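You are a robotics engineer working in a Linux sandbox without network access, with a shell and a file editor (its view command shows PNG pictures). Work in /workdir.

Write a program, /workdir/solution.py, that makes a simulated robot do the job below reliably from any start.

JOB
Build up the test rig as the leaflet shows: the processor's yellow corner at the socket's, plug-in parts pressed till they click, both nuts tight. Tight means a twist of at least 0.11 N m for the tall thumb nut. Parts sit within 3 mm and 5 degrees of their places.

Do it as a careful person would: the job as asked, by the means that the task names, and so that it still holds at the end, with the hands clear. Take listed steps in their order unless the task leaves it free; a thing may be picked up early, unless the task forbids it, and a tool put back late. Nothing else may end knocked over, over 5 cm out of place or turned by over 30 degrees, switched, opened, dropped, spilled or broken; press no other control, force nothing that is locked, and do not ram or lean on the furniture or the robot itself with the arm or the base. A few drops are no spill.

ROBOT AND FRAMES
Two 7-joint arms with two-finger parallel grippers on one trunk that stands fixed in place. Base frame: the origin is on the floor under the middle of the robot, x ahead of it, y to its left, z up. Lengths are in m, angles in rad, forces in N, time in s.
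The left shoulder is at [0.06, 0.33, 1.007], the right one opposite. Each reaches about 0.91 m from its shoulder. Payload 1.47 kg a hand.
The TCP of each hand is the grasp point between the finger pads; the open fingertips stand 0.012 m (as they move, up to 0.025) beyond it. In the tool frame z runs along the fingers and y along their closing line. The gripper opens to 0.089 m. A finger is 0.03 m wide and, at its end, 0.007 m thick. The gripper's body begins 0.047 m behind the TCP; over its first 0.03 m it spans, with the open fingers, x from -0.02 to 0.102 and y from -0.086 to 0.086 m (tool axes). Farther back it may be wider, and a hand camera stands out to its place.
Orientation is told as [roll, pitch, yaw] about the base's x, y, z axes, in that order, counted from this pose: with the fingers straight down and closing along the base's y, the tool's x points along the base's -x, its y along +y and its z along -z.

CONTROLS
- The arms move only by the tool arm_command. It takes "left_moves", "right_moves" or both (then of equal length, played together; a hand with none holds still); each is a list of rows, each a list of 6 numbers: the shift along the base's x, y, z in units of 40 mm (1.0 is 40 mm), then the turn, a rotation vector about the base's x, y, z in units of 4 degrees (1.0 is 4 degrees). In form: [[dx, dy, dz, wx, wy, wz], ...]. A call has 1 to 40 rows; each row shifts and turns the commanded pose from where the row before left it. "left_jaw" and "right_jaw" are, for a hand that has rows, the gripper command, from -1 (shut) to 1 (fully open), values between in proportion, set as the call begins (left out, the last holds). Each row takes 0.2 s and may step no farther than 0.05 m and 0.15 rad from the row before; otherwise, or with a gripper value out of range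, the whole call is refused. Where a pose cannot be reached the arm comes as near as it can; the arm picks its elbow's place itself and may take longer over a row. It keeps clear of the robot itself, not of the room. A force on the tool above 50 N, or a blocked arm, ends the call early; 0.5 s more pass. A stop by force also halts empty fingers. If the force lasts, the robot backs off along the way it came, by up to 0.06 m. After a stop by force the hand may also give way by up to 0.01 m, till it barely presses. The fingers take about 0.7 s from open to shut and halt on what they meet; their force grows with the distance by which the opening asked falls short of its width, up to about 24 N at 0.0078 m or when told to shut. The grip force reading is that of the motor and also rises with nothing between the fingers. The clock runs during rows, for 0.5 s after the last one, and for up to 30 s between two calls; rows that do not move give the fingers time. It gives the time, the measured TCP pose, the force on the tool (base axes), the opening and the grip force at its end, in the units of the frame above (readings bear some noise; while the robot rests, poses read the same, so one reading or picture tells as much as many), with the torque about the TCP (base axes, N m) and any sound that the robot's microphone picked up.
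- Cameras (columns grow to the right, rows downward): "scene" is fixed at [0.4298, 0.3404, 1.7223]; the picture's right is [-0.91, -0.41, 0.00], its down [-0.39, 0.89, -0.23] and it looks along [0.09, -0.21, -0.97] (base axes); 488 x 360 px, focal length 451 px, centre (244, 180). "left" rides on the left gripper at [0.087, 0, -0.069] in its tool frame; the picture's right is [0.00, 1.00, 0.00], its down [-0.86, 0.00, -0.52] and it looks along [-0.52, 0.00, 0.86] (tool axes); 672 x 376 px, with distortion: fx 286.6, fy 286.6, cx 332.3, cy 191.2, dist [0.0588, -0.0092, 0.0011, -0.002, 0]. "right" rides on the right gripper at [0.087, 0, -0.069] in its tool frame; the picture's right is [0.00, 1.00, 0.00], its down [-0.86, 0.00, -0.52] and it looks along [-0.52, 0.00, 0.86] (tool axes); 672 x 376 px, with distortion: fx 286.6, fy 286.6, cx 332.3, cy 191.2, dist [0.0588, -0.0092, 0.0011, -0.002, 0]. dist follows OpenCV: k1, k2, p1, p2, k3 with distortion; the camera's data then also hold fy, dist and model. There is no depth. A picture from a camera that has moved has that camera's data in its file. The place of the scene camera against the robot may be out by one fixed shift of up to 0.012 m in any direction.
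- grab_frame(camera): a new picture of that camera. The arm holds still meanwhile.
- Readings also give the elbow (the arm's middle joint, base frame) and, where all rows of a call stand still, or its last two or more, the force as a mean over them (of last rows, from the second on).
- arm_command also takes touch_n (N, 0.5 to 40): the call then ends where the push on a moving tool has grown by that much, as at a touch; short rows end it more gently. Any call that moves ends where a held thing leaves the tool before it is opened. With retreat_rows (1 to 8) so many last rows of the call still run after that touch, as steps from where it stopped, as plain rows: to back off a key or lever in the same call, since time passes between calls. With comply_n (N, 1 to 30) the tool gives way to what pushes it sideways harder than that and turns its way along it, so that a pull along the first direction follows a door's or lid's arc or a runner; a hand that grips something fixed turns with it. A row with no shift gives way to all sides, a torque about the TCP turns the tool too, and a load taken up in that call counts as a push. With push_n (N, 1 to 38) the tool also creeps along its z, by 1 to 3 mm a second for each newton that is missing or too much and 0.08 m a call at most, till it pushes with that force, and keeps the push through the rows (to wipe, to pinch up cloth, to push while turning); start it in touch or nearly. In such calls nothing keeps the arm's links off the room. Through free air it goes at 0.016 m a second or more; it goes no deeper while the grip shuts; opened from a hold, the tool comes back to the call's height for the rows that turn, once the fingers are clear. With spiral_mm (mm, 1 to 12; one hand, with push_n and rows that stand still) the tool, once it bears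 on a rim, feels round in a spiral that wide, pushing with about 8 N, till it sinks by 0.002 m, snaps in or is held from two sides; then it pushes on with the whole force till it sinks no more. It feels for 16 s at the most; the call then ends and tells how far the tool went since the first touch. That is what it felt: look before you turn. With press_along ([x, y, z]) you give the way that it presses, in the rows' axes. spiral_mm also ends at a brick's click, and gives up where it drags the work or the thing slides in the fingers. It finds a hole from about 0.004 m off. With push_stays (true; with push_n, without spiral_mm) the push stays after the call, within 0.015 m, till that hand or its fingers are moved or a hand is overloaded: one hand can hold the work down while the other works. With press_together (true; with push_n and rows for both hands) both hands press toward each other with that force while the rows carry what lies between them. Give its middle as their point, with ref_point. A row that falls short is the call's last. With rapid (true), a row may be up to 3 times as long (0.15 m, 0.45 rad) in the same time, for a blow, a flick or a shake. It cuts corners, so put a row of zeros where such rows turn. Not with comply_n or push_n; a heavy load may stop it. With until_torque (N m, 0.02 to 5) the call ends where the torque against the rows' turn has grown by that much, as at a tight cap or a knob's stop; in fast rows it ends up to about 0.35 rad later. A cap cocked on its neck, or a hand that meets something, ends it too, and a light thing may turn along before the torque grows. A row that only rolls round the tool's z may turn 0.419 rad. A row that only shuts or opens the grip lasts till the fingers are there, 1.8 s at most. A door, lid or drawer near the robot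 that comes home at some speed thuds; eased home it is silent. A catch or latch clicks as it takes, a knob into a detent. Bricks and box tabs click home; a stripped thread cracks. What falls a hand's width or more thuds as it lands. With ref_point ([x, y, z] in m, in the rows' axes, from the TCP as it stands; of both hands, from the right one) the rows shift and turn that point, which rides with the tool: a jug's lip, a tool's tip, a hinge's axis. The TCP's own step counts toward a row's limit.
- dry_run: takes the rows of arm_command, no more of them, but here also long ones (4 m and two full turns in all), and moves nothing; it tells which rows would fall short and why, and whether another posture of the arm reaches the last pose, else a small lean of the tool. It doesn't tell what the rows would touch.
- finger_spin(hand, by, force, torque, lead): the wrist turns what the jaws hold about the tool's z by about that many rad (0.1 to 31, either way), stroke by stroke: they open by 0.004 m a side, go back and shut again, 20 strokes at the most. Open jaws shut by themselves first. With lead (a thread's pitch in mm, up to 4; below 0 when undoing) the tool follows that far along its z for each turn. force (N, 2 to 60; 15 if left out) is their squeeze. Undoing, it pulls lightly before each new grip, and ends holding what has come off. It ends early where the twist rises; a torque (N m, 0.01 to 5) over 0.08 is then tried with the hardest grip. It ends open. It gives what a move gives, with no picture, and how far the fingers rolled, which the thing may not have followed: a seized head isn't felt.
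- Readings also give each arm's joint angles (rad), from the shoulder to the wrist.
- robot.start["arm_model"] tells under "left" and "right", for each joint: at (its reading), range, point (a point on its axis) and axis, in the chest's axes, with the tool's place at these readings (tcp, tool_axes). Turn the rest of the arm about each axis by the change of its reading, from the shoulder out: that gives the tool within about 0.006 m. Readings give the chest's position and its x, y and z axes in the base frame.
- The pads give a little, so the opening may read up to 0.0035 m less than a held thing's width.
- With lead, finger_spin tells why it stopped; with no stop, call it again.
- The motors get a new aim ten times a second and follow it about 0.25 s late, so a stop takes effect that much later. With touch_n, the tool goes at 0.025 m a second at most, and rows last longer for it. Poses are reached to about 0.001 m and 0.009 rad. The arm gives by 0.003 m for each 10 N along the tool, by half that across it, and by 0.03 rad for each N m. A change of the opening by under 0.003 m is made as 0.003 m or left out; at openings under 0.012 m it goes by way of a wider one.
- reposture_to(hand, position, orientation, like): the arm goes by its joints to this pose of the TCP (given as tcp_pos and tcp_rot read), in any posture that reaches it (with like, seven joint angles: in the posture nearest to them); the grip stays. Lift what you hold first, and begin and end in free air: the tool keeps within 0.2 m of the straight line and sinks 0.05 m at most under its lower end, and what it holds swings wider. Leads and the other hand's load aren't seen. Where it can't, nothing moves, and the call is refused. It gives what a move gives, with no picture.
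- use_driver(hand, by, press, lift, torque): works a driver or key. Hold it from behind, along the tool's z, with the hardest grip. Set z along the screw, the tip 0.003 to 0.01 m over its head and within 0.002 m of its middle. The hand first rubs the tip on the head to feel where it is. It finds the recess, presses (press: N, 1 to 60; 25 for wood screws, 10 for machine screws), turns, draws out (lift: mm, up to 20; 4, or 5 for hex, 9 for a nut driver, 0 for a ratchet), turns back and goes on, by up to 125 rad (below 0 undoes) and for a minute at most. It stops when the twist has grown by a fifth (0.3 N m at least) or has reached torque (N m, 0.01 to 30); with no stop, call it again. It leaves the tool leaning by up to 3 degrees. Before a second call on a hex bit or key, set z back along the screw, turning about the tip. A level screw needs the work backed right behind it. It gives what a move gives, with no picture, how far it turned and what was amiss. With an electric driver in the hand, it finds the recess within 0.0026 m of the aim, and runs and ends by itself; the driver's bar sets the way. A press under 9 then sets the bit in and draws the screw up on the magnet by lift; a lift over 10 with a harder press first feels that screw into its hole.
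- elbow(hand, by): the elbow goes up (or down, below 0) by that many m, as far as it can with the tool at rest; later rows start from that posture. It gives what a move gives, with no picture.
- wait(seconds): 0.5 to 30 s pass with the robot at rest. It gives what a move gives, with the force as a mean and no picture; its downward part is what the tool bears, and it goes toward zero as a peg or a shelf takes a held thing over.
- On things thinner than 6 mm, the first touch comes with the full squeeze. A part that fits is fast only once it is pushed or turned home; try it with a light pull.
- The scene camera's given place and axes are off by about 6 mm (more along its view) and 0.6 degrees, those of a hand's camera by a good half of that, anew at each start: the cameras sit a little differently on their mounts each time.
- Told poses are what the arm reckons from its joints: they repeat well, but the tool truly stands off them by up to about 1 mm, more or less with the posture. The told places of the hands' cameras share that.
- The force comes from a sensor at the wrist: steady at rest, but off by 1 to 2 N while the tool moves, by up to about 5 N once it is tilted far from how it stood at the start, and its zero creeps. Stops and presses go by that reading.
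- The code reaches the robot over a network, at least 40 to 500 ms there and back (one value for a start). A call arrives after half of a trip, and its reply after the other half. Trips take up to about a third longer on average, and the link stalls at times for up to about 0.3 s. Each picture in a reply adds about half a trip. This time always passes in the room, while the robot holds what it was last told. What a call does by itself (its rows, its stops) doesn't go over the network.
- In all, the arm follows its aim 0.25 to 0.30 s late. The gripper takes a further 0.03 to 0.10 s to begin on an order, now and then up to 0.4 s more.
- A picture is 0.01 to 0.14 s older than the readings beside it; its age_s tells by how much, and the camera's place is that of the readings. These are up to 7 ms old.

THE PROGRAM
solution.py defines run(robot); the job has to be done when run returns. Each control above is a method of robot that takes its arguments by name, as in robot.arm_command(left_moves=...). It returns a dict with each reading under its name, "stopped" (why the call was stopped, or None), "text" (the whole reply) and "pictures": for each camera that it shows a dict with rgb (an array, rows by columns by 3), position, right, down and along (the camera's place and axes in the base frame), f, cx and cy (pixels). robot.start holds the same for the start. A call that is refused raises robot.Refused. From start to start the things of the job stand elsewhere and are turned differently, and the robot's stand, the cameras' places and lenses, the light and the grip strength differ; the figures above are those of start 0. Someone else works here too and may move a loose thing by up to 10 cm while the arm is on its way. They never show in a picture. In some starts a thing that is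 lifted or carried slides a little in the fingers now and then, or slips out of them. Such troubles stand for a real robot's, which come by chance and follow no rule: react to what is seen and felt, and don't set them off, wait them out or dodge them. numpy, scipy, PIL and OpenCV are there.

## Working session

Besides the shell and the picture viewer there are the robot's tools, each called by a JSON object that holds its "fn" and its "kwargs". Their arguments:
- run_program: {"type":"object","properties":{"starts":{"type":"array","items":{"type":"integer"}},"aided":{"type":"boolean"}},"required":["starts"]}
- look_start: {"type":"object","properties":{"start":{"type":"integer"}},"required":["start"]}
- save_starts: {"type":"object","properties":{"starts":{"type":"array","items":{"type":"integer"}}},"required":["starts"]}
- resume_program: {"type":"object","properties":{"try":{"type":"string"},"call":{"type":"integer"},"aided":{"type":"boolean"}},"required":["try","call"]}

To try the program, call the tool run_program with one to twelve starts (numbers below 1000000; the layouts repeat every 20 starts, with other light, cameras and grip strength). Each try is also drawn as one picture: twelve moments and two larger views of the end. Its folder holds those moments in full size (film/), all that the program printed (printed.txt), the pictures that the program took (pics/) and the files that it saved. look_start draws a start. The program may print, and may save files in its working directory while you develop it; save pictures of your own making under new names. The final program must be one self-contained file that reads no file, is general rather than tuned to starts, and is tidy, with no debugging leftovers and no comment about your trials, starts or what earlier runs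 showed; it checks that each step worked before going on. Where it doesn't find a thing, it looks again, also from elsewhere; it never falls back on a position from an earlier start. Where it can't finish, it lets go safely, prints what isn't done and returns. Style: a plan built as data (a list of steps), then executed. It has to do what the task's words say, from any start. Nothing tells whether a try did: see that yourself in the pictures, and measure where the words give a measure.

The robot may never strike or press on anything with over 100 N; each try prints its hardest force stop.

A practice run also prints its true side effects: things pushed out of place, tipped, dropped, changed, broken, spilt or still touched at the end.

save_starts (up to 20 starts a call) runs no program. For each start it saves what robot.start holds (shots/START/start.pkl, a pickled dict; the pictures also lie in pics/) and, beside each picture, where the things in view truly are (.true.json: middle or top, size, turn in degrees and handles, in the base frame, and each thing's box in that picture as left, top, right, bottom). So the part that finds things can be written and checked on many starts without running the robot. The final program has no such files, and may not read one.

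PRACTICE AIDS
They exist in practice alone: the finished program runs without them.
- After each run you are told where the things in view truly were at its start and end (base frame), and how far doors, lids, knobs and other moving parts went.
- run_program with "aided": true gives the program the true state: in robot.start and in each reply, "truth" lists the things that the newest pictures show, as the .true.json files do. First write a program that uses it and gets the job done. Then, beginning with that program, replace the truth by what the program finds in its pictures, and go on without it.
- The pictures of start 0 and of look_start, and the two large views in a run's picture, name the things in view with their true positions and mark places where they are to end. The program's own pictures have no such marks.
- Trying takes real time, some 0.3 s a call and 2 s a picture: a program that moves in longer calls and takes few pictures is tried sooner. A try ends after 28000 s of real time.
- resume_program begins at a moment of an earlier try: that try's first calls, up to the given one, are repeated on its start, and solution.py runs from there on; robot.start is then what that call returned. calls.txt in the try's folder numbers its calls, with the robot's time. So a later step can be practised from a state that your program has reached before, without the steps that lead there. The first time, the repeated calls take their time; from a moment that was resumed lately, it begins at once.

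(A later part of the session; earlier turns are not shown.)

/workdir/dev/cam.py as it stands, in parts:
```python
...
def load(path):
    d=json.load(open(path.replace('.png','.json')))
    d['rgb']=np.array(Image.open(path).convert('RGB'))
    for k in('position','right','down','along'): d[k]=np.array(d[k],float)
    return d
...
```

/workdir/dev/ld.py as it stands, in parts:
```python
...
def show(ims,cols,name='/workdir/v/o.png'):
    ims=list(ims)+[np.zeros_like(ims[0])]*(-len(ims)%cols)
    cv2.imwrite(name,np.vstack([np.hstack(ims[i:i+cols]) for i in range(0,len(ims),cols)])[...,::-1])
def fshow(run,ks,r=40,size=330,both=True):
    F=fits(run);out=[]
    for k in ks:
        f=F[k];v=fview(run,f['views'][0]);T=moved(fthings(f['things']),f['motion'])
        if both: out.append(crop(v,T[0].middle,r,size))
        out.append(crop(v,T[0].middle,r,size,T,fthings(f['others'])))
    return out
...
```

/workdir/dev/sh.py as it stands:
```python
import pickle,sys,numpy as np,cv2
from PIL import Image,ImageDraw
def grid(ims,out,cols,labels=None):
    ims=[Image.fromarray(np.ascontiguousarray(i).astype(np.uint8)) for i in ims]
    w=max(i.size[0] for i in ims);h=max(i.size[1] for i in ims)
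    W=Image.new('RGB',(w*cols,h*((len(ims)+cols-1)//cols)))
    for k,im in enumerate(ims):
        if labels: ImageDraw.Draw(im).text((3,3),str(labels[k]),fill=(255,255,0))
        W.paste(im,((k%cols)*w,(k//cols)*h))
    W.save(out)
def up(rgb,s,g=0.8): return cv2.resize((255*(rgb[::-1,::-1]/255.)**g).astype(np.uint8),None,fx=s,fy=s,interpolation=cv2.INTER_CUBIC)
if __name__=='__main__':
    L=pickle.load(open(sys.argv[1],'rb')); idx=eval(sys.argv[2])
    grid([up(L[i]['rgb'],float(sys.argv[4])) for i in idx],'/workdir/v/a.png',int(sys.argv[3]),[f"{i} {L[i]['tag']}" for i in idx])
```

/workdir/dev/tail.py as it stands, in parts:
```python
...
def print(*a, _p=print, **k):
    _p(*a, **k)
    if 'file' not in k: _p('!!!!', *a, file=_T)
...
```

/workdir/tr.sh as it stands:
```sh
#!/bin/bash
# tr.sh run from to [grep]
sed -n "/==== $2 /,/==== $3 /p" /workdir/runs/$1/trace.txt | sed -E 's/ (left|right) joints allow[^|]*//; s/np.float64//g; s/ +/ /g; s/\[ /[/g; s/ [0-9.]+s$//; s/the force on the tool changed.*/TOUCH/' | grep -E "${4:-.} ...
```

```bash
cd /workdir && ./tr.sh 008_start11 10 16 '====|!!!!|\*|heard|fit_held|jaw.: -1' 150 | awk '!s[$0]++' | head -120
```

```text
==== 10 code display (call 506)
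516 1025s arm_ l {'left_jaw': -1.0} [302. 223.3 784.9] F [-0.7 -0.1 1. ] w 5.7 
 fit#365 fit_held code display q0.36 n44 [0.09 0.01 0.03 -0.01 -0.01 -0. ]
 * held 0.53 0.55 [-0.02 0.01 0.09] 0.09
 * held 0.55 0.54 [0.08 0.05 -0.05] 1.04
 * held 0.46 0.48 [-0.18 0.06 0.35] 0.2
 * aimed [0.3 -1.09 8.09]
 * touch 1.37 [-1. -0.2 0.6]
 * push 12 1.07
532 1046s arm_ l {'push_n': 20} [282.1 -20.9 797.4] F [-5.6 7.4 24.7] w 5.7 heard: snap
 * push 20 -0.13
 * eased -0.03
==== 11 start module (call 536)
546 1062s arm_ l {'left_jaw': -1.0} [257.1 141.6 782.3] F [-1.3 -0.2 1. ] w 14.1 
 fit#395 fit_held start module q0.13 n80 [0.22 -0. 0.02 0. 0.05 0. ]
!!!! start module: the fingers did not close on the start module as planned
558 1074s arm_ l {'left_jaw': -1.0} [257. 141.6 782.2] F [-1.4 0. 0.6] w 14.1 
 fit#402 fit_held start module q0.17 n80 [0.18 -0.02 0.02 0. 0.04 0. ]
570 1086s arm_ l {'left_jaw': -1.0} [257.2 141.7 782.9] F [-1.6 0. 0.6] w 14.1 
 fit#409 fit_held start module q0.16 n80 [0.68 0. 0.05 -0. 0.15 0. ]
582 1098s arm_ l {'left_jaw': -1.0} [256.8 141.3 783. ] F [-1.4 -0.2 1.3] w 14.4 
 fit#416 fit_held start module q0.16 n80 [0.69 0.02 0.05 -0. 0.15 -0. ]
594 1110s arm_ l {'left_jaw': -1.0} [256.9 142.2 782.8] F [-0.9 -0.2 0.2] w 14.1 
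 fit#423 fit_held start module q0.17 n80 [0.57 0. 0.05 -0. 0.12 0. ]
606 1122s arm_ l {'left_jaw': -1.0} [256.3 141.1 783.4] F [-1.3 0.3 1.3] w 14.1 
 fit#430 fit_held start module q0.18 n80 [1.01 0.03 0.08 -0.01 0.21 0. ]
618 1134s arm_ l {'left_jaw': -1.0} [257.5 141.7 783.1] F [-1.1 0.3 1.1] w 14.4 
 fit#437 fit_held start module q0.16 n80 [0.16 -0.01 0.02 0. 0.04 0. ]
630 1146s arm_ l {'left_jaw': -1.0} [257. 141.9 782.6] F [-1.3 -0.3 0.6] w 14.1 
 fit#444 fit_held start module q0.14 n82 [-0.74 0. -0.06 -0. -0.17 -0. ]
!!!! not done: start module
==== 12 beeper (call 632)
643 1163s arm_ r {'right_jaw': -1.0} [253.8 221.4 783.2] F [0.1 -0.8 0.8] w 13.7 
 fit#451 fit_held beeper q0.78 n41 [-0.02 -0. -0.05 0. 0.51 -0. ]
 * held 0.73 0.73 [0.06 -0.1 0.18] 0.28
 * held 0.67 0.71 [-0.08 -0.02 0.39] 0.34
 * held 0.77 0.75 [-0. -0.07 -0.64] 2.7
 * aimed [0.19 0.09 7.82]
 * touch 1.52 [0.1 -0.9 0.9]
 * push 12 1.32
655 1179s arm_ r {'push_n': 20} [288.4 47.9 794.8] F [-1.9 -3.2 20.5] w 13.7 heard: snap
 * push 20 -0.68
 * eased -0.58
==== 13 graphics card (call 659)
670 1199s arm_ l {'left_jaw': -1.0} [487.9 191.7 809. ] F [-0.3 -0.2 0.5] w 12.9 
 fit#481 fit_held graphics card q0.81 n288 [0.51 0.09 0.13 -0.05 0.32 -0.2 ]
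 * held 0.74 0.81 [-0.14 0.09 3.25] 1.3
 * held 0.8 0.82 [-0.18 -0.08 2.89] 1.87
 * held 0.82 0.84 [-0.17 -0.09 2.63] 0.91
 * aimed [-0.23 0.22 8.83]
 * touch 8.73 [-1.7 0.9 -0.5]
682 1218s arm_ l {'push_n': 8, 'spiral_mm': 3} [474.2 -18.3 821.7] F [0.4 -1.5 -0.9] w 12.9 the left tool went since the first touch: [0.0002, 0.0002,
 * spiral 3.43
 * push 12 3.43
 * push 20 3.43
 * push 28 3.33
 * push 36 -2.87
 * eased -2.87
==== 14 network card (call 690)
700 1244s arm_ l {'left_jaw': -1.0} [438.8 226. 810.9] F [-0.8 0. 0.8] w 1.5 
 fit#511 fit_held network card q0.87 n131 [-0.95 0.03 -0.01 -0.11 0.15 0.12]
 * held 0.91 0.95 [-0.09 -0.13 -4.07] 1.35
 * held 0.68 0.68 [-0.04 -0.03 0.08] 0.27
 * held 0.56 0.57 [-0.09 0.04 0.07] 0.45
 * aimed [0.13 -0.12 9.13]
 * touch 5.33 [-0.9 0.2 0.3]
715 1261s arm_ l {'push_n': 12} [443.1 23.1 826.6] F [-0.1 0.9 11.9] w 1.5 heard: snap
 * push 12 -1.57
 * eased -1.57
==== 15 flash drive (call 719)
728 1277s arm_ l {'left_jaw': -1.0} [444.4 139.1 826.1] F [-2.4 -0.1 0.9] w 5.3 
 fit#541 fit_held flash drive q0.91 n137 [0.31 0.04 0. -0.02 -0.15 -0.01]
 * held 0.95 0.95 [0.05 -0. -2.95] 2.98
 * held 0.9 0.9 [0.04 -0.04 -0.14] 0.13
 * held 0.95 0.95 [0.19 -0. 0.27] 0.33
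 * aimed [-0.35 -0.49 6.19]
 * touch 3.19 [-1.5 -0.3 0.4]
 * push 12 -0.41
744 1300s arm_ l {'push_n': 20} [441.4 -105.6 838.5] F [-3.2 3.7 22.5] w 4.9 heard: snap
 * push 20 -1.41
 * eased -1.31
!!!! cpu 191
```

```bash
cd /workdir/dev && cat > x.py <<'E'
from ld import *
show(fshow('008_start11',[304,306,308,309],r=32,size=380),4)
E
python x.py
```

```text
(no output)
```

View /workdir/v/o.png

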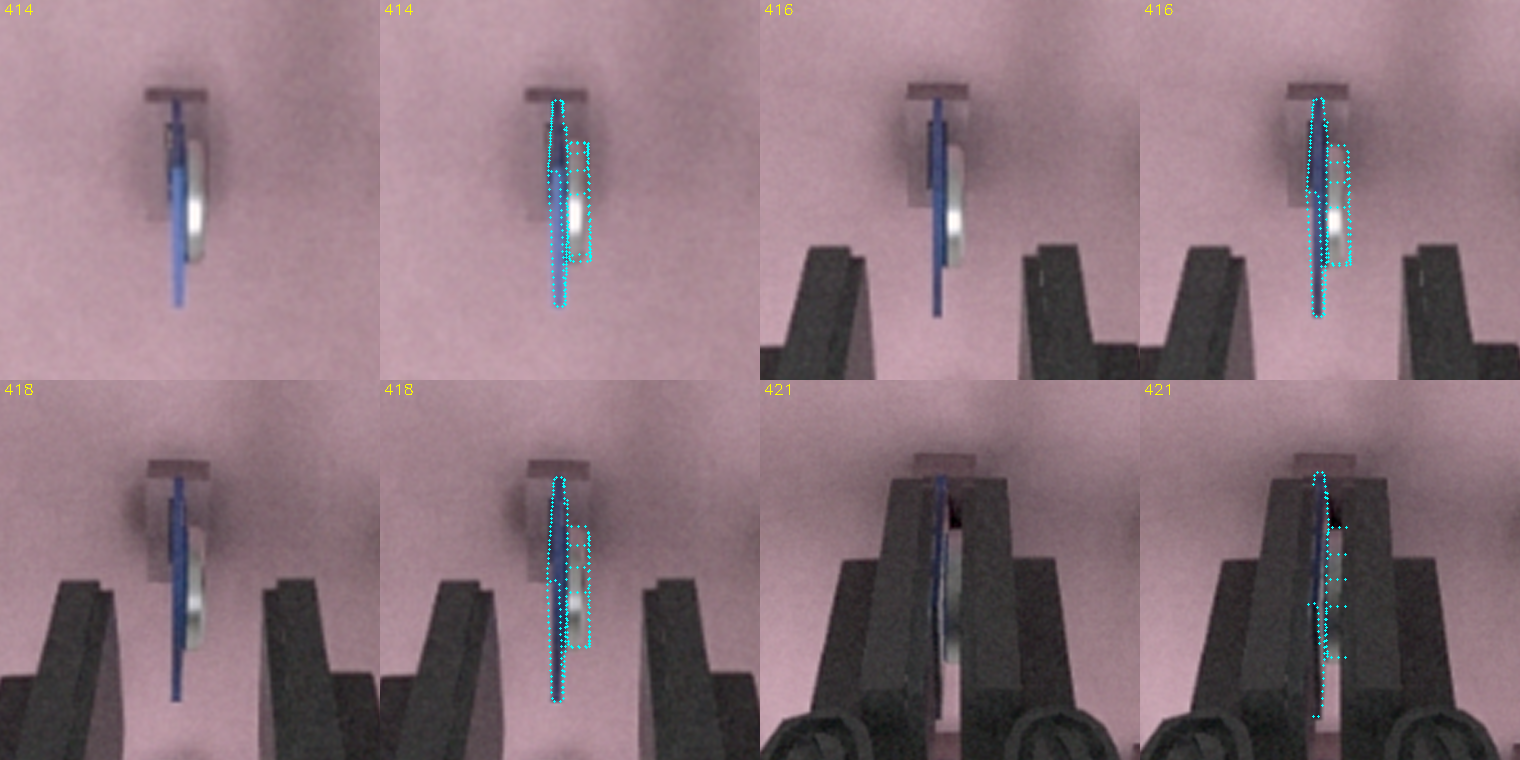

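```bash
cd /workdir && ./tr.sh 008_start0 9 10 '.' 150 | head -32; ./tr.sh 008_start5 9 10 '.' 150 | head -32;  ./tr.sh 008_start2 9 11 '.' 150 | grep -v fit# | head -70
```

```text
==== 9 clock module (call 339)
 route ('left', (0.9), 'w', 5.8, 'lean', 0, 0, 'yaw', 88, 90, 19.8, 13.8, array([468.9 , 79.36, 760.2 ]))
340 859s arm_ l [532.4 31.3 875.3] F [1.1 -0.1 0. ] w 7.9 
341 862s repo l [490.3 289.4 875.5] F [1.2 0.2 -0.3] w 7.9 
342 863s arm_ l {'left_jaw': -0.55} [490.3 289.2 875.4] F [1.2 0.2 -0.3] w 20.2 
343 pic left ([0.491, 0.289, 0.765], -92.0)
 fit#228 track holder q0.88 n2526 [0.05 0.02 -2.03 -0.21 -0.1 -0.05]
 fit#229 sight clock module q0.82 n200 [-0.39 0.5 0. -0. -0. 1.38]
344 866s arm_ l [489.8 289.5 821.5] F [1.1 0.3 -0.3] w 20.2 
345 pic left ([0.491, 0.289, 0.765], -92.0)
 fit#230 track holder q0.83 n1758 [0.31 -0.32 -1.29 -0.04 -0.08 0.09]
 fit#231 sight clock module q0.72 n189 [-0.31 0.23 0. -0. -0.01 0.39]
346 868s arm_ l [489. 288.7 811. ] F [0.7 0.1 0.2] w 20.2 
347 pic left ([0.491, 0.289, 0.765], -92.0)
 fit#232 track holder q0.81 n1609 [-0.25 0.09 -1.23 -0.02 -0.01 -0.04]
 fit#233 sight clock module q0.68 n188 [-0.09 -0.22 -0. -0. -0.01 0.36]
348 871s arm_ l {'touch_n': 3.0} [489.9 288.8 783.4] F [1.1 -0.1 -0.1] w 20.2 
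349 873s arm_ l {'left_jaw': -1.0} [490. 288.9 783.3] F [1.8 0.1 0.1] w 5.0 
350 pic left ([0.491, 0.288, 0.766], -90.0)
 fit#234 fit_held clock module q0.43 n83 [-0.48 0.2 -0.07 -0.01 -0.21 -0. ]
351 875s arm_ l [490. 288.8 887. ] F [0.7 0. -6.6] w 7.6 
352 877s repo l [467.4 78.9 887.6] F [2.4 -0.6 -4.2] w 4.7 
353 pic left ([0.468, 0.078, 0.872], -90.0)
 * held 0.37 0.39 [0.11 -0.01 -8.6 ] 0.13
 fit#241 track rig q0.31 n4026 [-0.86 -0.14 -1.85 0.19 0.15 -0.05]
354 881s arm_ l [465.5 77.6 836.9] F [-13. 4.6 31.4] w 5.0 
355 882s arm_ l [465.8 76.4 835.8] F [-2.3 0.3 5.8] w 4.7 stops so far: 1, the hardest at 50 N | stopped in row 2 (left hand): the force on the tool p
!!!! clock module: stopped in row 2 (left hand): the force on the tool passed its limit at 50 N (the readings are from after the stop); the commanded 
356 883s arm_ l [465.8 76.1 885.1] F [0.7 -0.1 0. ] w 4.7 stops so far: 1, the hardest at 50 N
357 884s repo l [466.1 80. 887. ] F [1.1 0.2 -0.2] w 4.7 stops so far: 1, the hardest at 50 N
358 pic left ([0.466, 0.08, 0.872], -90.0)
 * held 0.33 0.45 [-0. -0.01 -9.49] 0.55
==== 9 clock module (call 262)
 route ('left', (1.0), 'w', 5.8, 'lean', 0, 0, 'yaw', 86, 91, 19.8, 13.8, array([450.55, -69.66, 760.01]))
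263 778s arm_ l [518. -116.7 875.1] F [0. -0.2 0.7] w 8.1 
264 781s repo l [511.3 147.9 875.6] F [-0.1 -0.3 0.3] w 8.1 
265 782s arm_ l {'left_jaw': -0.55} [511.6 147.2 875.7] F [-0.3 -0.2 0.7] w 20.1 
266 pic left ([0.513, 0.147, 0.765], -94.0)
 fit#255 track holder q0.88 n2567 [0.21 0.53 -1.51 -0.18 -0.06 -0.03]
 fit#256 sight clock module q0.85 n197 [-0.2 -0.1 -0. 0. -0. 1.25]
267 785s arm_ l [512.6 146.7 821.9] F [-0.2 -0.2 0.6] w 20.1 
268 pic left ([0.513, 0.147, 0.765], -94.0)
 fit#257 track holder q0.83 n1763 [-0.1 -0.39 -1.14 -0.11 -0.06 0.08]
 fit#258 sight clock module q0.81 n182 [-0.24 0.36 0. -0. -0. 0.22]
269 788s arm_ l [512. 146.8 811.3] F [-0.2 -0.2 0.5] w 20.1 
270 pic left ([0.513, 0.147, 0.765], -94.0)
 fit#259 track holder q0.82 n1600 [0.31 0.02 -1.04 -0.06 -0.08 0.01]
 fit#260 sight clock module q0.70 n172 [-0.19 -1.33 -0.01 0. -0.01 0.47]
271 792s arm_ l {'touch_n': 3.0} [512.3 145.7 782.8] F [-0.4 0.3 0.9] w 20.1 
272 793s arm_ l {'left_jaw': -1.0} [512.5 145.8 783. ] F [0.2 -0.1 0.9] w 5.1 
273 pic left ([0.513, 0.147, 0.766], -92.0)
 fit#261 fit_held clock module q0.37 n81 [0.22 0.23 -0.02 -0. -0.01 -0.01]
274 797s arm_ l [511.7 145.5 886.1] F [-0.3 -0.1 -5.2] w 5.7 
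275 798s repo l [448.5 -71.3 888.9] F [-0.4 -0.1 0.4] w 5.1 
276 pic left ([0.449, -0.069, 0.87], -89.0)
 * held 0.32 0.47 [0.12 -0.06 -10.69] 0.2
 fit#268 track rig q0.33 n4096 [0.62 -0.88 0.85 0.02 -0.14 -0.04]
277 802s arm_ l [447.1 -72.8 837.3] F [-6.4 1. 12.3] w 4.8 
278 804s arm_ l [447.4 -73. 837.3] F [-11.3 1.7 17.5] w 5.1 
!!!! clock module: the left arm fell short
279 806s arm_ l [451.7 -67.9 887.8] F [-0.2 -0.6 0.2] w 4.8 
280 807s arm_ l [447.5 -73.5 896.9] F [-0.4 -0.2 0.6] w 4.8 
281 808s repo l [449.4 -71.3 896.5] F [-0.4 -0.5 0.4] w 4.8 
282 pic left ([0.45, -0.07, 0.879], -89.0)
==== 9 clock module (call 266)
 route ('left', (1.0), 'w', 5.8, 'lean', 0, 0, 'yaw', 90, 92, 19.8, 13.8, array([364.26, 26.77, 760.06]))
267 717s arm_ l [431.8 -18.4 875.4] F [0.2 0.1 -0.1] w 8.0 stops so far: 1, the hardest at 50 N
268 720s repo l [409.7 248.7 875.4] F [-0.1 0.3 0. ] w 8.0 stops so far: 1, the hardest at 50 N
269 721s arm_ l {'left_jaw': -0.55} [409.7 248.5 875.5] F [-0.2 0.3 0.1] w 20.0 stops so far: 1, the hardest at 50 N
270 pic left ([0.411, 0.248, 0.765], -90.0)
271 724s arm_ l [408.4 248.2 821.8] F [0.1 0.8 0.2] w 20.0 stops so far: 1, the hardest at 50 N
272 pic left ([0.411, 0.248, 0.765], -90.0)
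273 726s arm_ l [409.1 248.4 811.2] F [-0.3 0.4 0.1] w 20.0 stops so far: 1, the hardest at 50 N
274 pic left ([0.411, 0.248, 0.765], -90.0)
275 728s arm_ l {'touch_n': 3.0} [408.7 248.3 783.1] F [0. 0.3 0. ] w 20.0 stops so far: 1, the hardest at 50 N
276 729s arm_ l {'left_jaw': -1.0} [409.2 248.1 783.5] F [0.8 0.4 0.3] w 4.8 stops so far: 1, the hardest at 50 N
277 pic left ([0.41, 0.248, 0.766], -89.0)
278 732s arm_ l [408.6 247.5 887.6] F [-0.4 0.3 -5.7] w 5.2 stops so far: 1, the hardest at 50 N
279 733s repo l [362.1 25.3 887.2] F [-0.2 0.2 -0.1] w 5.2 stops so far: 1, the hardest at 50 N
280 pic left ([0.363, 0.026, 0.869], -87.0)
 * held 0.65 0.65 [0.03 -0.03 -1.14] 0.8
281 736s arm_ l [362.7 27.2 822.2] F [0. 0.3 -0.2] w 4.8 stops so far: 1, the hardest at 50 N
282 pic left ([0.363, 0.027, 0.804], -87.0)
 * held 0.53 0.66 [0.07 -0.01 -8.88] 3.26
283 739s arm_ l [363.6 25.1 816.4] F [-0.1 0.4 -0.2] w 4.8 stops so far: 1, the hardest at 50 N
284 pic left ([0.364, 0.026, 0.798], -87.0)
 * held 0.58 0.6 [-0.07 0.03 -1.17] 0.38
285 741s arm_ l [362.5 25.2 813.8] F [-0.2 0.1 0.1] w 4.8 stops so far: 1, the hardest at 50 N
286 742s arm_ l [362.5 25.2 813.8] F [-0.4 0.1 0.2] w 4.8 stops so far: 1, the hardest at 50 N
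287 744s arm_ l [363. 24.1 813.6] F [-0.2 0.5 0.2] w 4.8 stops so far: 1, the hardest at 50 N
288 744s arm_ l [363. 24.2 813.6] F [-0.1 0.5 0. ] w 4.8 stops so far: 1, the hardest at 50 N
289 746s arm_ l [362.9 24.2 813.6] F [-0.1 0.5 0. ] w 4.8 stops so far: 1, the hardest at 50 N
 * aimed [0.4 -0.03 7.65]
290 748s arm_ l {'touch_n': 2.5} [362.7 24. 803.4] F [-0.3 -0.3 1.8] w 4.8 stops so far: 1, the hardest at 50 N
 * touch -2.55 [-0.3 -0.3 1.8]
291 750s arm_ l {'push_n': 12} [362.3 24.5 796.1] F [1.1 -1.4 6.6] w 4.8 heard: snap | stops so far: 1, the hardest at 50 N
 * push 12 -9.85
292 752s arm_ l {'push_n': 1.5} [362.3 24.5 796.1] F [2.5 -2.5 1. ] w 4.8 stops so far: 1, the hardest at 50 N
 * eased -9.85
293 753s arm_ l {'left_jaw': -0.69} [360.8 26. 795.1] F [-0.4 0.2 0.4] w 14.0 stops so far: 1, the hardest at 50 N
294 754s arm_ l [360.2 27.1 839.2] F [0.3 0.1 0.7] w 14.0 stops so far: 1, the hardest at 50 N
295 pic left ([0.363, 0.026, 0.778], -88.0)
==== 10 code display (call 295)
 route ('left', (0.9), 'w', 5.8, 'lean', 0, 0, 'yaw', 90, 92, 19.8, 13.8, array([362.4 , 65.66, 759.99]))
296 757s arm_ l [359.4 28. 875.9] F [-0.1 0.2 -0.1] w 14.0 stops so far: 1, the hardest at 50 N
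297 759s repo l [409.3 328.4 875. ] F [-0.2 -0.1 0.2] w 14.0 stops so far: 1, the hardest at 50 N
298 760s arm_ l {'left_jaw': -0.55} [409.3 328.6 875. ] F [-0.4 0. 0.2] w 20.0 stops so far: 1, the hardest at 50 N
299 pic left ([0.466, 0.149, 0.822], -91.0)
!!!! code display: the holder is not where it was
300 764s repo l [363.2 287.9 1035.7] F [0. 0.4 -0.3] w 20.0 stops so far: 1, the hardest at 50 N
301 pic left ([0.466, 0.149, 0.822], -91.0)
302 766s repo l [484.2 287.7 1036.9] F [0.2 0.4 -0.4] w 20.0 stops so far: 1, the hardest at 50 N
303 pic left ([0.466, 0.149, 0.822], -91.0)
 search holder 0.14 (array([506.67, 103.15]), 9)
304 774s repo l [308.8 132.3 1013.6] F [-0.1 0.7 -0.1] w 20.0 stops so far: 1, the hardest at 50 N
305 pic left ([0.466, 0.149, 0.822], -91.0)
306 775s repo l [411.9 187.3 1036.1] F [-0.2 0.7 0.4] w 20.0 stops so far: 1, the hardest at 50 N
307 pic left ([0.466, 0.149, 0.822], -91.0)
308 777s repo l [662.7 184.6 1036.2] F [-0.3 0.5 0.3] w 20.0 stops so far: 1, the hardest at 50 N
309 pic left ([0.466, 0.149, 0.822], -91.0)
310 780s repo l [329.9 479.9 1000.3] F [0.2 0.2 0. ] w 20.0 stops so far: 1, the hardest at 50 N
311 782s repo r [309.6 -132.7 1013.8] F [0.7 0.5 -0.5] w 58.0 stops so far: 1, the hardest at 50 N
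312 784s arm_ r {'right_jaw': -0.55} [310. -133.3 1013.6] F [1. 0.2 -0.4] w 20.0 stops so far: 1, the hardest at 50 N
313 pic right ([0.466, 0.149, 0.822], -91.0)
314 786s repo r [412.3 -187.5 1035.7] F [0.8 0. -0.7] w 20.0 stops so far: 1, the hardest at 50 N
315 pic right ([0.466, 0.149, 0.822], -91.0)
316 788s repo r [661. -184.4 1036.1] F [0.4 -0.2 -0.1] w 20.0 stops so far: 1, the hardest at 50 N
317 pic right ([0.466, 0.149, 0.822], -91.0)
 search holder 0.34 (array([537.53, 116.97]), 4)
 route None
 route None
 route None
!!!! code display: there is no way to take the code display
 route None
```

```bash
cd /workdir && ./tr.sh 008_start11 13 15 '.' 190 | grep -v 'track' | cut -c1-230 | head -90; tail -5 runs/008_start11/calls.txt
```

```text
==== 13 graphics card (call 659)
 route ('left', (0.7), 'w', 12.6, 'lean', 0, 0, 'yaw', 92, 87, 26.6, 20.6, array([480.08, -17.89, 760.87]))
660 1186s arm_ r [287.9 45.2 875.4] F [0. -0.9 0.9] w 21.3 
661 1188s repo r [329.5 -480.2 999.8] F [0.1 -0.9 0.7] w 21.3 
662 1191s repo l [489.6 192. 874.9] F [-0.6 -0.3 0.2] w 28.1 
663 1192s arm_ l {'left_jaw': -0.4} [489.6 192.4 875.1] F [-0.5 -0.4 0.3] w 28.1 
664 pic left ([0.49, 0.187, 0.783], -88.0)
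 fit#476 sight graphics card q0.92 n452 [-0.14 -0.1 0.01 0. -0.01 0.07]
665 1194s arm_ l [488.1 192.2 857.5] F [-1.1 0.1 0.5] w 28.1 
666 pic left ([0.49, 0.187, 0.783], -88.0)
 fit#478 sight graphics card q0.91 n446 [-0.13 -0.09 0.01 -0. -0. 0.01]
667 1195s arm_ l [487.8 191.4 847.2] F [-1.1 0. 0.5] w 28.1 
668 pic left ([0.49, 0.187, 0.783], -88.0)
 fit#480 sight graphics card q0.91 n445 [-0.11 0.01 0. -0. -0. -0.04]
669 1198s arm_ l {'touch_n': 3.0} [487.8 191.7 808.8] F [-0.8 -0.1 0.3] w 28.1 
670 1199s arm_ l {'left_jaw': -1.0} [487.9 191.7 809. ] F [-0.3 -0.2 0.5] w 12.9 
671 pic left ([0.49, 0.187, 0.783], -88.0)
 fit#481 fit_held graphics card q0.81 n288 [0.51 0.09 0.13 -0.05 0.32 -0.2 ]
672 1201s arm_ l [487.4 191.9 911.5] F [-0.8 0.1 -0.7] w 12.9 
673 1203s repo l [474.4 -18.2 911.1] F [-0.9 -0.5 -0.6] w 12.9 
674 pic left ([0.476, -0.023, 0.885], -93.0)
 * held 0.74 0.81 [-0.14 0.09 3.25] 1.3
675 1207s arm_ l [474.8 -19.3 844.2] F [-1.2 -0.4 -0.6] w 12.9 
676 pic left ([0.476, -0.024, 0.819], -93.0)
 * held 0.8 0.82 [-0.18 -0.08 2.89] 1.87
677 1209s arm_ l [474.7 -19.4 830.1] F [-1.5 -0.1 -0.5] w 12.9 
678 pic left ([0.476, -0.025, 0.804], -93.0)
 * held 0.82 0.84 [-0.17 -0.09 2.63] 0.91
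679 1211s arm_ l [474.1 -18.3 826.9] F [-1.5 0.6 -0.5] w 12.9 
680 1212s arm_ l [474.4 -18.5 827.1] F [-1.9 1.3 -0.9] w 12.9 
 * aimed [-0.23 0.22 8.83]
681 1213s arm_ l {'touch_n': 2.5} [474.3 -18.4 827. ] F [-1.7 0.9 -0.5] w 12.9 stopped in row 2 (left hand): TOUCH
 * touch 8.73 [-1.7 0.9 -0.5]
682 1218s arm_ l {'push_n': 8, 'spiral_mm': 3} [474.2 -18.3 821.7] F [0.4 -1.5 -0.9] w 12.9 the left tool went since the first touch: [0.0002, 0.0002, -0.0011] | heard: snap | stopped in row
 * spiral 3.43
683 1220s arm_ l {'push_n': 12} [474.2 -18.2 821.7] F [-1.3 -0.9 11.8] w 12.9 
 * push 12 3.43
684 1223s arm_ l {'push_n': 20} [474.1 -18.2 821.7] F [-3.7 0.7 19.9] w 12.9 
 * push 20 3.43
685 1225s arm_ l {'push_n': 28} [474.1 -18.1 821.6] F [-5.9 4.1 29.4] w 12.9 
 * push 28 3.33
686 1227s arm_ l {'push_n': 36} [474. -18.5 815.4] F [-4.6 2.7 33.4] w 12.9 
 * push 36 -2.87
687 1229s arm_ l {'push_n': 1.5} [474. -18.5 815.4] F [3.2 -3.8 -1.5] w 12.9 
 * eased -2.87
688 1230s arm_ l {'left_jaw': -0.54} [474.1 -18.5 815.4] F [-1.3 0. 0.4] w 20.5 
689 1232s arm_ l [472.4 -15.9 859.2] F [-0.8 -0.1 0.6] w 20.5 
690 pic left ([0.475, -0.023, 0.796], -93.0)
 fit#504 install graphics card q0.70 n491 [-0.14 -0.23 0.44 0.05 0.17 0.13]
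==== 14 network card (call 690)
 route ('left', (0.8), 'w', 1.6, 'lean', 0, 0, 'yaw', 92, 87, 15.6, 9.6, array([442.79, 20.87, 760.89]))
691 1234s arm_ l [472.6 -15.9 875.2] F [-1. -0.1 0.8] w 20.5 
692 1236s repo l [440.7 224.5 875.8] F [-0.9 -0.3 0.7] w 20.5 
693 1237s arm_ l {'left_jaw': -0.65} [440.4 223.7 875.7] F [-1.1 -0.1 0.5] w 15.2 
694 pic left ([0.435, 0.219, 0.778], -88.0)
 fit#506 sight network card q0.92 n345 [-0.35 -0.12 0. -0. -0.02 0.39]
695 1239s arm_ l [439.1 223.8 848.3] F [-0.8 -0.3 0.8] w 15.2 
696 pic left ([0.435, 0.219, 0.778], -88.0)
 fit#508 sight network card q0.87 n315 [-0.98 1.23 0.01 0. -0.06 -0.23]
697 1240s arm_ l [438.3 225.8 836.2] F [-0.9 -0.3 0.3] w 15.2 
698 pic left ([0.435, 0.219, 0.778], -88.0)
 fit#510 sight network card q0.82 n309 [-0.1 0.05 0. 0. -0.07 0.02]
699 1243s arm_ l {'touch_n': 3.0} [438.6 226. 811.1] F [-1.4 0. 0.7] w 15.2 
700 1244s arm_ l {'left_jaw': -1.0} [438.8 226. 810.9] F [-0.8 0. 0.8] w 1.5 
701 pic left ([0.435, 0.219, 0.778], -87.0)
 fit#511 fit_held network card q0.87 n131 [-0.95 0.03 -0.01 -0.11 0.15 0.12]
702 1246s arm_ l [438.5 226. 913.7] F [-0.9 -0.3 0.1] w 1.5 
703 1247s repo l [442.8 20.6 913.3] F [-1.3 -0.4 0.1] w 1.5 
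704 pic left ([0.437, 0.013, 0.877], -93.0)
 * held 0.91 0.95 [-0.09 -0.13 -4.07] 1.35
705 1250s arm_ l [443.5 23.5 855. ] F [-1.3 -0.2 0.1] w 1.5 
706 pic left ([0.438, 0.016, 0.819], -94.0)
 * held 0.68 0.68 [-0.04 -0.03 0.08] 0.27
707 1252s arm_ l [443.4 23.8 840.8] F [-1. -0.1 0.3] w 1.5 
708 pic left ([0.438, 0.017, 0.805], -94.0)
 * held 0.56 0.57 [-0.09 0.04 0.07] 0.45
709 1254s arm_ l [443. 22.6 837.8] F [-1. 0. 0.4] w 1.5 
710 1254s arm_ l [442.9 22.9 837.7] F [-0.9 0. 0.1] w 1.5 
711 1256s arm_ l [443.5 21.9 837.4] F [-1. 0.1 0. ] w 1.5 
712 1256s arm_ l [443.4 21.9 837.4] F [-1. 0.1 -0.1] w 1.5 
713 1258s arm_ l [443.5 21.9 837.3] F [-1. -0.2 0.2] w 1.5 
 * aimed [0.13 -0.12 9.13]
714 1259s arm_ l {'touch_n': 2.5} [443.4 22.8 833.5] F [-0.9 0.2 0.3] w 1.5 stopped in row 5 (left hand): TOUCH
 * touch 5.33 [-0.9 0.2 0.3]
715 1261s arm_ l {'push_n': 12} [443.1 23.1 826.6] F [-0.1 0.9 11.9] w 1.5 heard: snap
 * push 12 -1.57
716 1263s arm_ l {'push_n': 1.5} [443.1 23.1 826.6] F [2.5 -0.8 -0.2] w 1.5 
 * eased -1.57
717 1264s arm_ l {'left_jaw': -0.78} [441.6 23.1 826.7] F [-1. -0.3 0.6] w 9.9 
718 1266s arm_ l [440.6 23.2 871.7] F [-0.7 -0.2 0.3] w 9.9 
745 1301.5 s arm_command
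746 1302.6 s arm_command
747 1304.0 s arm_command
748 1304.0 s grab_frame
749 1308.0 s reposture_to
```

```bash
cd /workdir/dev && cat > x.py <<'E'
from ld import *
show(fshow('008_start11',[394,395,365,481,511,541],r=36,size=380),4)
E
python x.py
```

```text
(no output)
```

View /workdir/v/o.png

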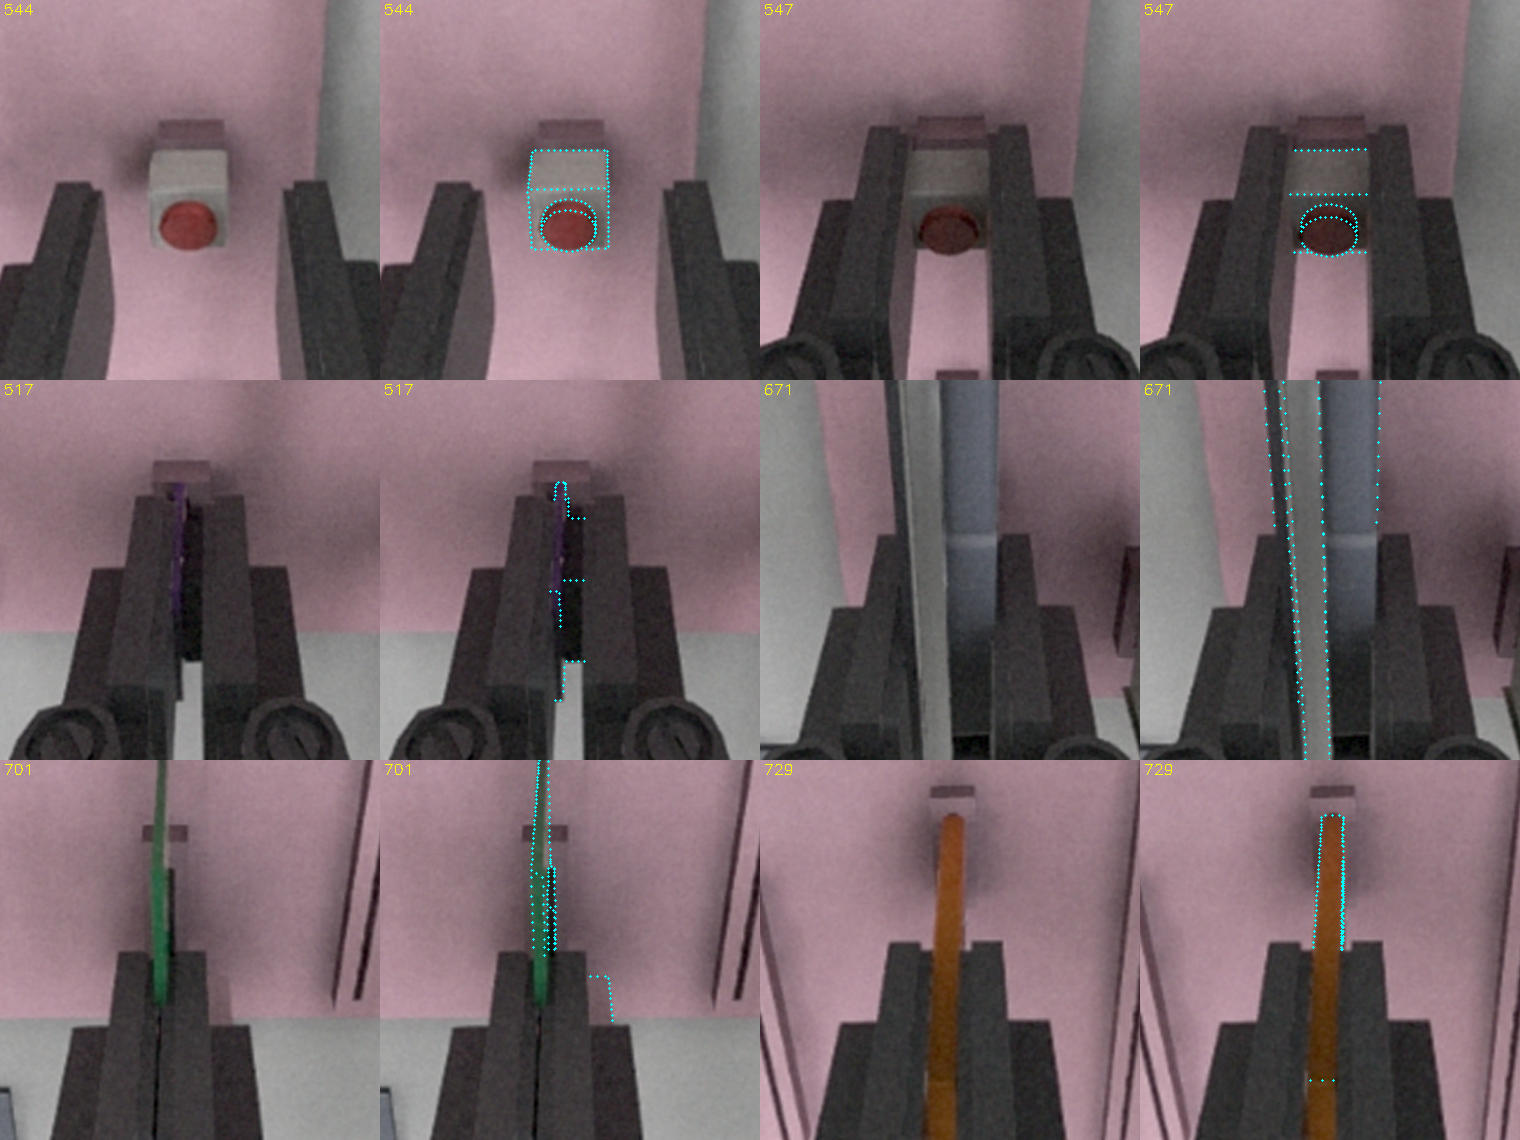

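```bash
cd /workdir && python - <<'E'
import json,glob
t=json.load(open(sorted(glob.glob('shots/11/pics/*scene.true.json'))[0]))
print(type(t)); L=t if isinstance(t,list) else list(t.values())[0]
for x in L[:60]:
    if any(k in x['name'] for k in ('flash','long','processor')): print(x)
E
./tr.sh 008_start11 15 99 '.' 160 | grep -v 'track' | head -40; ./tr.sh 008_start11 2 3 '.' 160 | grep -v 'track' | tail -24
```

```text
<class 'dict'>
==== 15 flash drive (call 719)
 route ('left', (1.0), 'w', 4.6, 'lean', 0, 0, 'yaw', 92, 87, 18.6, 12.6, array([441.86, -105.96, 760.06]))
720 1269s repo l [444.1 137.5 875.7] F [-0.9 -0.4 0.6] w 9.9 
721 1271s arm_ l {'left_jaw': -0.58} [443.4 138.5 875.5] F [-0.7 -0.2 0.5] w 18.6 
722 pic left ([0.444, 0.139, 0.788], -88.0)
 fit#536 sight flash drive q0.78 n289 [0.76 0.07 0. 0. 0.05 -0.42]
723 1272s arm_ l [444. 139.8 867.4] F [-1. 0. 0.6] w 18.6 
724 pic left ([0.444, 0.139, 0.788], -88.0)
 fit#538 sight flash drive q0.74 n289 [0.23 0.03 0. 0. 0.06 -0.7 ]
725 1274s arm_ l [443.5 138.9 856.1] F [-0.9 0.1 0.5] w 18.6 
726 pic left ([0.444, 0.139, 0.788], -88.0)
 fit#540 sight flash drive q0.79 n292 [0.19 0. 0. 0. 0.08 -0.37]
727 1276s arm_ l {'touch_n': 3.0} [444.8 139. 826.3] F [-0.8 0.1 1. ] w 18.6 
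728 1277s arm_ l {'left_jaw': -1.0} [444.4 139.1 826.1] F [-2.4 -0.1 0.9] w 5.3 
729 pic left ([0.444, 0.139, 0.788], -89.0)
 fit#541 fit_held flash drive q0.91 n137 [0.31 0.04 0. -0.02 -0.15 -0.01]
730 1279s arm_ l [444.6 140. 929.6] F [-1.2 0.1 0.7] w 4.9 
731 1281s repo l [442.6 -105.5 929.2] F [-0.7 -0.1 0.5] w 4.9 
732 pic left ([0.443, -0.106, 0.891], -93.0)
 * held 0.95 0.95 [0.05 -0. -2.95] 2.98
733 1285s arm_ l [440.7 -106.2 864.5] F [-1.3 -0.3 1.1] w 4.9 
734 pic left ([0.441, -0.107, 0.827], -93.0)
 * held 0.9 0.9 [0.04 -0.04 -0.14] 0.13
735 1288s arm_ l [441.1 -106.6 849.4] F [-0.8 -0.1 0.7] w 4.9 
736 pic left ([0.441, -0.107, 0.811], -93.0)
 * held 0.95 0.95 [0.19 -0. 0.27] 0.33
737 1290s arm_ l [441.2 -106.7 847. ] F [-1. -0.3 0.6] w 4.9 
738 1291s arm_ l [441.2 -106.8 847.1] F [-1. -0.2 0.6] w 4.9 
739 1292s arm_ l [442.1 -106. 847.2] F [-1.1 -0.1 0.7] w 4.9 
740 1293s arm_ l [442. -106. 847.2] F [-1. -0.1 0.8] w 4.9 
741 1294s arm_ l [441.1 -106.7 846.1] F [-1.3 0.1 0.7] w 4.9 
 * aimed [-0.35 -0.49 6.19]
742 1296s arm_ l {'touch_n': 2.5} [441.6 -106.1 843.1] F [-1.5 -0.3 0.4] w 4.9 stopped in row 5 (left hand): TOUCH
 * touch 3.19 [-1.5 -0.3 0.4]
743 1298s arm_ l {'push_n': 12} [441.8 -105.7 839.5] F [-1.5 1.4 12. ] w 4.9 
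 * push 12 -0.41
744 1300s arm_ l {'push_n': 20} [441.4 -105.6 838.5] F [-3.2 3.7 22.5] w 4.9 heard: snap
 * push 20 -1.41
745 1302s arm_ l {'push_n': 1.5} [441.4 -105.6 838.6] F [2.3 -1.7 0.5] w 4.9 
 * eased -1.31
137 221s arm_ r {'right_jaw': -1.0} [275.4 -206.4 781.2] F [-0.3 -0.5 0.5] w 39.9 
138 pic right ([0.275, -0.206, 0.761], -90.0)
 fit#105 fit_held processor q0.77 n217 [-0.09 -0.06 0.08 -0.06 -0.15 0.02]
139 223s arm_ r [274.6 -206.5 875.5] F [-0.5 -0.8 -0.1] w 39.9 
140 224s repo r [345.5 -15.4 875.6] F [-0.3 -0.7 0.2] w 39.9 
141 pic right ([0.345, -0.015, 0.855], -93.0)
 * held 0.75 0.76 [-0.1 0.03 0.21] 0.49
142 227s arm_ r [345.5 -17.2 810.9] F [-0.4 -0.6 0.3] w 39.9 
143 pic right ([0.345, -0.017, 0.79], -93.0)
 * held 0.72 0.72 [-0.12 0.02 0.35] 0.26
144 229s arm_ r [345.5 -17.2 796.1] F [-0.4 -0.6 0.1] w 39.9 
145 pic right ([0.345, -0.017, 0.775], -93.0)
 * held 0.7 0.74 [0.21 -0.09 -2.76] 12.41
146 231s arm_ r [340.6 -16.3 795.6] F [-0.3 -0.5 0.1] w 39.9 
147 232s arm_ r [340.6 -16.3 795.5] F [-0.2 -0.6 0. ] w 39.9 
148 233s arm_ r [340. -15.4 795.6] F [-0.3 -0.7 0. ] w 39.9 
 * aimed [-0.03 0.35 7.11]
149 235s arm_ r {'touch_n': 2.5} [339.6 -15.5 792.6] F [-0.3 -1.3 1.4] w 39.9 stopped in row 5 (right hand): TOUCH
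 * touch 4.1 [-0.3 -1.3 1.4]
150 236s arm_ r {'right_jaw': 0.09} [339.6 -15.4 792.6] F [-0.2 -0.7 0.3] w 47.9 
151 237s arm_ r [338.9 -15.9 837.4] F [-0.2 -0.6 0. ] w 47.9 
152 pic right ([0.345, -0.016, 0.765], -93.0)
 fit#128 install processor q0.95 n284 [-0.35 -0.08 -0.01 -1.44 1.12 0.15]
==== 3 cooler (call 152)Traceback (most recent call last):
  File "<stdin>", line 4, in <module>
TypeError: 'float' object is not subscriptable
```

```bash
cd /workdir && grep -l "left the tool" runs/*/trace.txt runs/*/printed.txt 2>/dev/null; grep -h -B3 -A2 "left the tool" runs/00[678]*/trace.txt | cut -c1-200 | head -50; python - <<'E'
import json,glob
t=json.load(open(sorted(glob.glob('shots/11/pics/*scene.true.json'))[0]))
print(t.keys())
for x in t['things'] if 'things' in t else []:
    if any(k in x['name'] for k in ('flash','long','processor')): print(x)
E
```

```text
runs/008_start0/trace.txt
runs/004_start11/printed.txt
runs/008_start0/printed.txt
700 pic left ([0.441, 0.078, 0.855], -87.0)
701 1471s repo l  [ 661.2  184.6 1036.3] F [ 2.  -0.3 -0.4] w 1.4 stops so far: 2, the hardest at 66 N
702 pic left ([0.441, 0.078, 0.855], -87.0)
703 1474s repo l  [ 378.4  476.  1010.3] F [0.  0.1 0.9] w 0.0 heard: thud, thud, thud, thud | stops so far: 2, the hardest at 66 N | stopped (left hand): the held thing left the tool; the commanded p
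!!!! start module: stopped (left hand): the held thing left the tool; the commanded pose is now the measured one
704 1476s repo l  [ 446.5  123.6 1036.2] F [1.7 0.6 0.2] w 0.0 stops so far: 2, the hardest at 66 N
705 pic left ([0.441, 0.078, 0.855], -87.0)
dict_keys(['time_s', 'things'])
{'name': 'test processor', 'centre': [0.275, -0.207, 0.76], 'size': [0.04, 0.04, 0.005], 'yaw': -90.0, 'tilt': 0, 'foot_top_z': [0.758, 0.763], 'box': [286, 281, 313, 310]}
{'name': 'processor cooler', 'centre': [0.36, -0.214, 0.752], 'size': [0.104, 0.055, 0.024], 'yaw': -89.0, 'tilt': 0, 'foot_top_z': [0.74, 0.764], 'box': [302, 245, 348, 284]}
{'name': 'flash drive', 'centre': [0.448, 0.139, 0.788], 'size': [0.022, 0.005, 0.08], 'yaw': -88.0, 'tilt': 2, 'foot_top_z': [0.748, 0.828], 'box': [213, 117, 225, 135]}
{'name': 'long heat sink', 'centre': [0.419, -0.288, 0.746], 'size': [0.048, 0.012, 0.018], 'yaw': 95.0, 'tilt': 90, 'foot_top_z': [0.74, 0.752], 'box': [359, 254, 384, 274]}
```

```bash
cd /workdir && for r in 008_start0 008_start2 008_start5; do echo $r; ./tr.sh $r 0 1 '.' 150 | head -24;  done; for r in 008_start0 008_start2 008_start5; do echo $r; ./tr.sh $r 1 9 '====|!!!!|\* (touch|spiral|push|tight)|heard' 100 | tr '\n' ';' | sed 's/====/\n/g' | sed -E 's/[0-9]+ [0-9]+s arm_[^;]*heard/HEARD/g'; done
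```

```text
008_start0
==== 0 long heat sink (call 35)
 route None
 route None
 route None
!!!! long heat sink: there is no way to take the long heat sink
 route None
 route None
 route None
!!!! long heat sink: there is no way to take the long heat sink
 route None
 route None
 route None
!!!! long heat sink: there is no way to take the long heat sink
 route None
 route None
 route None
!!!! long heat sink: there is no way to take the long heat sink
 route None
 route None
 route None
!!!! long heat sink: there is no way to take the long heat sink
 route None
 route None
 route None
008_start2
==== 0 long heat sink (call 35)
 route None
 route None
 route ('right', (4.1), 'w', 48.2, 'lean', 0, 0, 'yaw', -168, 147, 62.2, 56.2, array([286.45, 178.89, 745.9 ]))
36 84s repo l [329.6 480.2 999.7] F [-0.2 0.1 -0.1] w 29.6 
37 87s repo r [694.7 -143.8 875.6] F [-0.3 0.4 -0.3] w 30.0 
38 89s arm_ r {'right_jaw': 0.4} [695.4 -142.2 875.9] F [0. 0.2 -0.1] w 62.0 
39 pic right ([0.694, -0.142, 0.746], 102.0)
 fit#24 track long heat sink q0.70 n581 [0.66 0.43 -0.09 -0. 0. 0.24]
 fit#25 sight long heat sink q0.70 n581 [-0.03 -0.01 -0.07 -0. 0. 0. ]
 fit#26 sight long heat sink q0.64 n496 [-0.13 -0.03 0. -0. 0. 0. ]
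40 91s arm_ r [696.1 -141.1 791.9] F [0.3 0.3 -0.5] w 62.0 
41 pic right ([0.735, -0.19, 0.746], 103.0)
 fit#27 track long heat sink q0.03 n540 [1.03 0.11 -0.01 -0. -0. -5.3 ]
!!!! long heat sink: the long heat sink is not where it was
42 93s arm_ r [696.2 -140.1 874.9] F [-0.6 0.4 0. ] w 62.0 
43 95s repo r [576. -147.6 1036.5] F [-0.2 -0.1 0.1] w 62.0 
44 97s arm_ r {'right_jaw': -0.55} [576.3 -147.6 1036.4] F [0. -0.1 0. ] w 20.0 
45 pic right ([0.735, -0.19, 0.746], 103.0)
46 98s repo r [696.1 -147.1 1036.2] F [-0.1 0. 0.2] w 20.0 
47 pic right ([0.735, -0.19, 0.746], 103.0)
 search long heat sink 0.6 (array([735.6, -190.5]), 0)
 route None
 route None
008_start5
==== 0 long heat sink (call 35)
 route None
 route None
 route None
!!!! long heat sink: there is no way to take the long heat sink
 route None
 route None
 route None
!!!! long heat sink: there is no way to take the long heat sink
 route None
 route None
 route None
!!!! long heat sink: there is no way to take the long heat sink
 route None
 route None
 route None
!!!! long heat sink: there is no way to take the long heat sink
 route None
 route None
 route None
!!!! long heat sink: there is no way to take the long heat sink
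 route None
 route None
 route None
008_start0

 1 square heat sink (call 35); * touch 0.79 [0. 0.7 0.3]; * push 12 0.49;HEARD: snap; * push 22 -0.81;
 2 processor (call 60); * touch 4.2 [-0.1 -0.2 -0.1];
 3 cooler (call 87);!!!! cooler: the cooler cannot be found;!!!! cooler: the cooler cannot be found;!!!! cooler: the cooler cannot be found;!!!! cooler: the cooler cannot be found;!!!! cooler: the cooler cannot be found;!!!! cooler: the cooler cannot be found;!!!! cooler: the cooler cannot be found;!!!! cooler: the cooler cannot be found;!!!! not done: cooler;
 4 first thumb nut (call 200); * touch 3.97 [0. 0.4 -0.5]; * tight 0.07;
 5 second thumb nut (call 226); * touch 4.49 [0.7 0.8 0.1]; * tight -1.11;
 6 fan (call 256); * touch -2.49 [0.6 0.3 -0.1]; * push 12 -19.59; * push 22 -20.39;
 7 first memory module (call 283); * touch 1.01 [0.7 -0.1 0.4]; * push 12 0.71;HEARD: snap; * push 20 -0.29;
 8 second memory module (call 313); * touch 0.61 [1.1 0.1 0. ]; * push 12 0.41;HEARD: snap; * push 20 -0.79;
 9 clock module (call 339);008_start2

 1 square heat sink (call 47); * touch 0.82 [-0.3 0.2 0.6]; * spiral 0.82; * push 12 0.12;HEARD: snap; * push 22 -0.98;
 2 processor (call 74); * touch 4.32 [0.2 0.9 -0.2];
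 3 cooler (call 102); * touch 0.71 [0.2 -0.2 0.7]; * push 12 0.41; * push 22 -0.69;
 4 first thumb nut (call 128); * touch 5.54 [-0.1 -0.6 0.3]; * tight -0.26;
 5 second thumb nut (call 158); * touch 3.93 [0.3 0. -0.2]; * tight 1.13;
 6 fan (call 185); * touch 1.49 [0.5 -0.3 -0.3]; * push 12 0.39;HEARD: snap; * push 22 -0.71;
 7 first memory module (call 211); * touch 1.03 [-0.2 0.4 0.2]; * push 12 0.73;HEARD: snap; * push 20 -0.27;
 8 second memory module (call 238); * touch 3.19 [0.1 0.5 0.8]; * push 12 3.09; * push 20 3.09; * push 28 -3.11; * push 36 -7.41;
 9 clock module (call 266);008_start5

 1 square heat sink (call 35); * touch -0.39 [0. 0.4 0.3]; * push 12 -0.79;HEARD: snap; * push 22 -2.19;
 2 processor (call 65); * touch 4.12 [0.2 0.6 -0.2];
 3 cooler (call 92); * touch 0.64 [0.7 0.5 0.3]; * push 12 0.34; * push 22 -1.06;
 4 first thumb nut (call 121); * touch 4.28 [0.1 0.5 0.1]; * tight 0.78;
 5 second thumb nut (call 149); * touch 4.49 [0. 0.2 0.3]; * tight 0.09;
 6 fan (call 179); * touch 2.74 [-0.4 0. 0.7]; * spiral 0.44; * push 12 0.24;HEARD: snap; * push 22 -0.76;
 7 first memory module (call 207); * touch 2.6 [0. -0.1 1. ]; * push 12 2.5; * push 20 2.4; * push 28 -2.2; * push 36 -7.3;
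 8 second memory module (call 236); * touch 0.44 [0.3 0.3 1. ]; * push 12 0.24;HEARD: snap; * push 20 -0.86;
 9 clock module (call 262);
```

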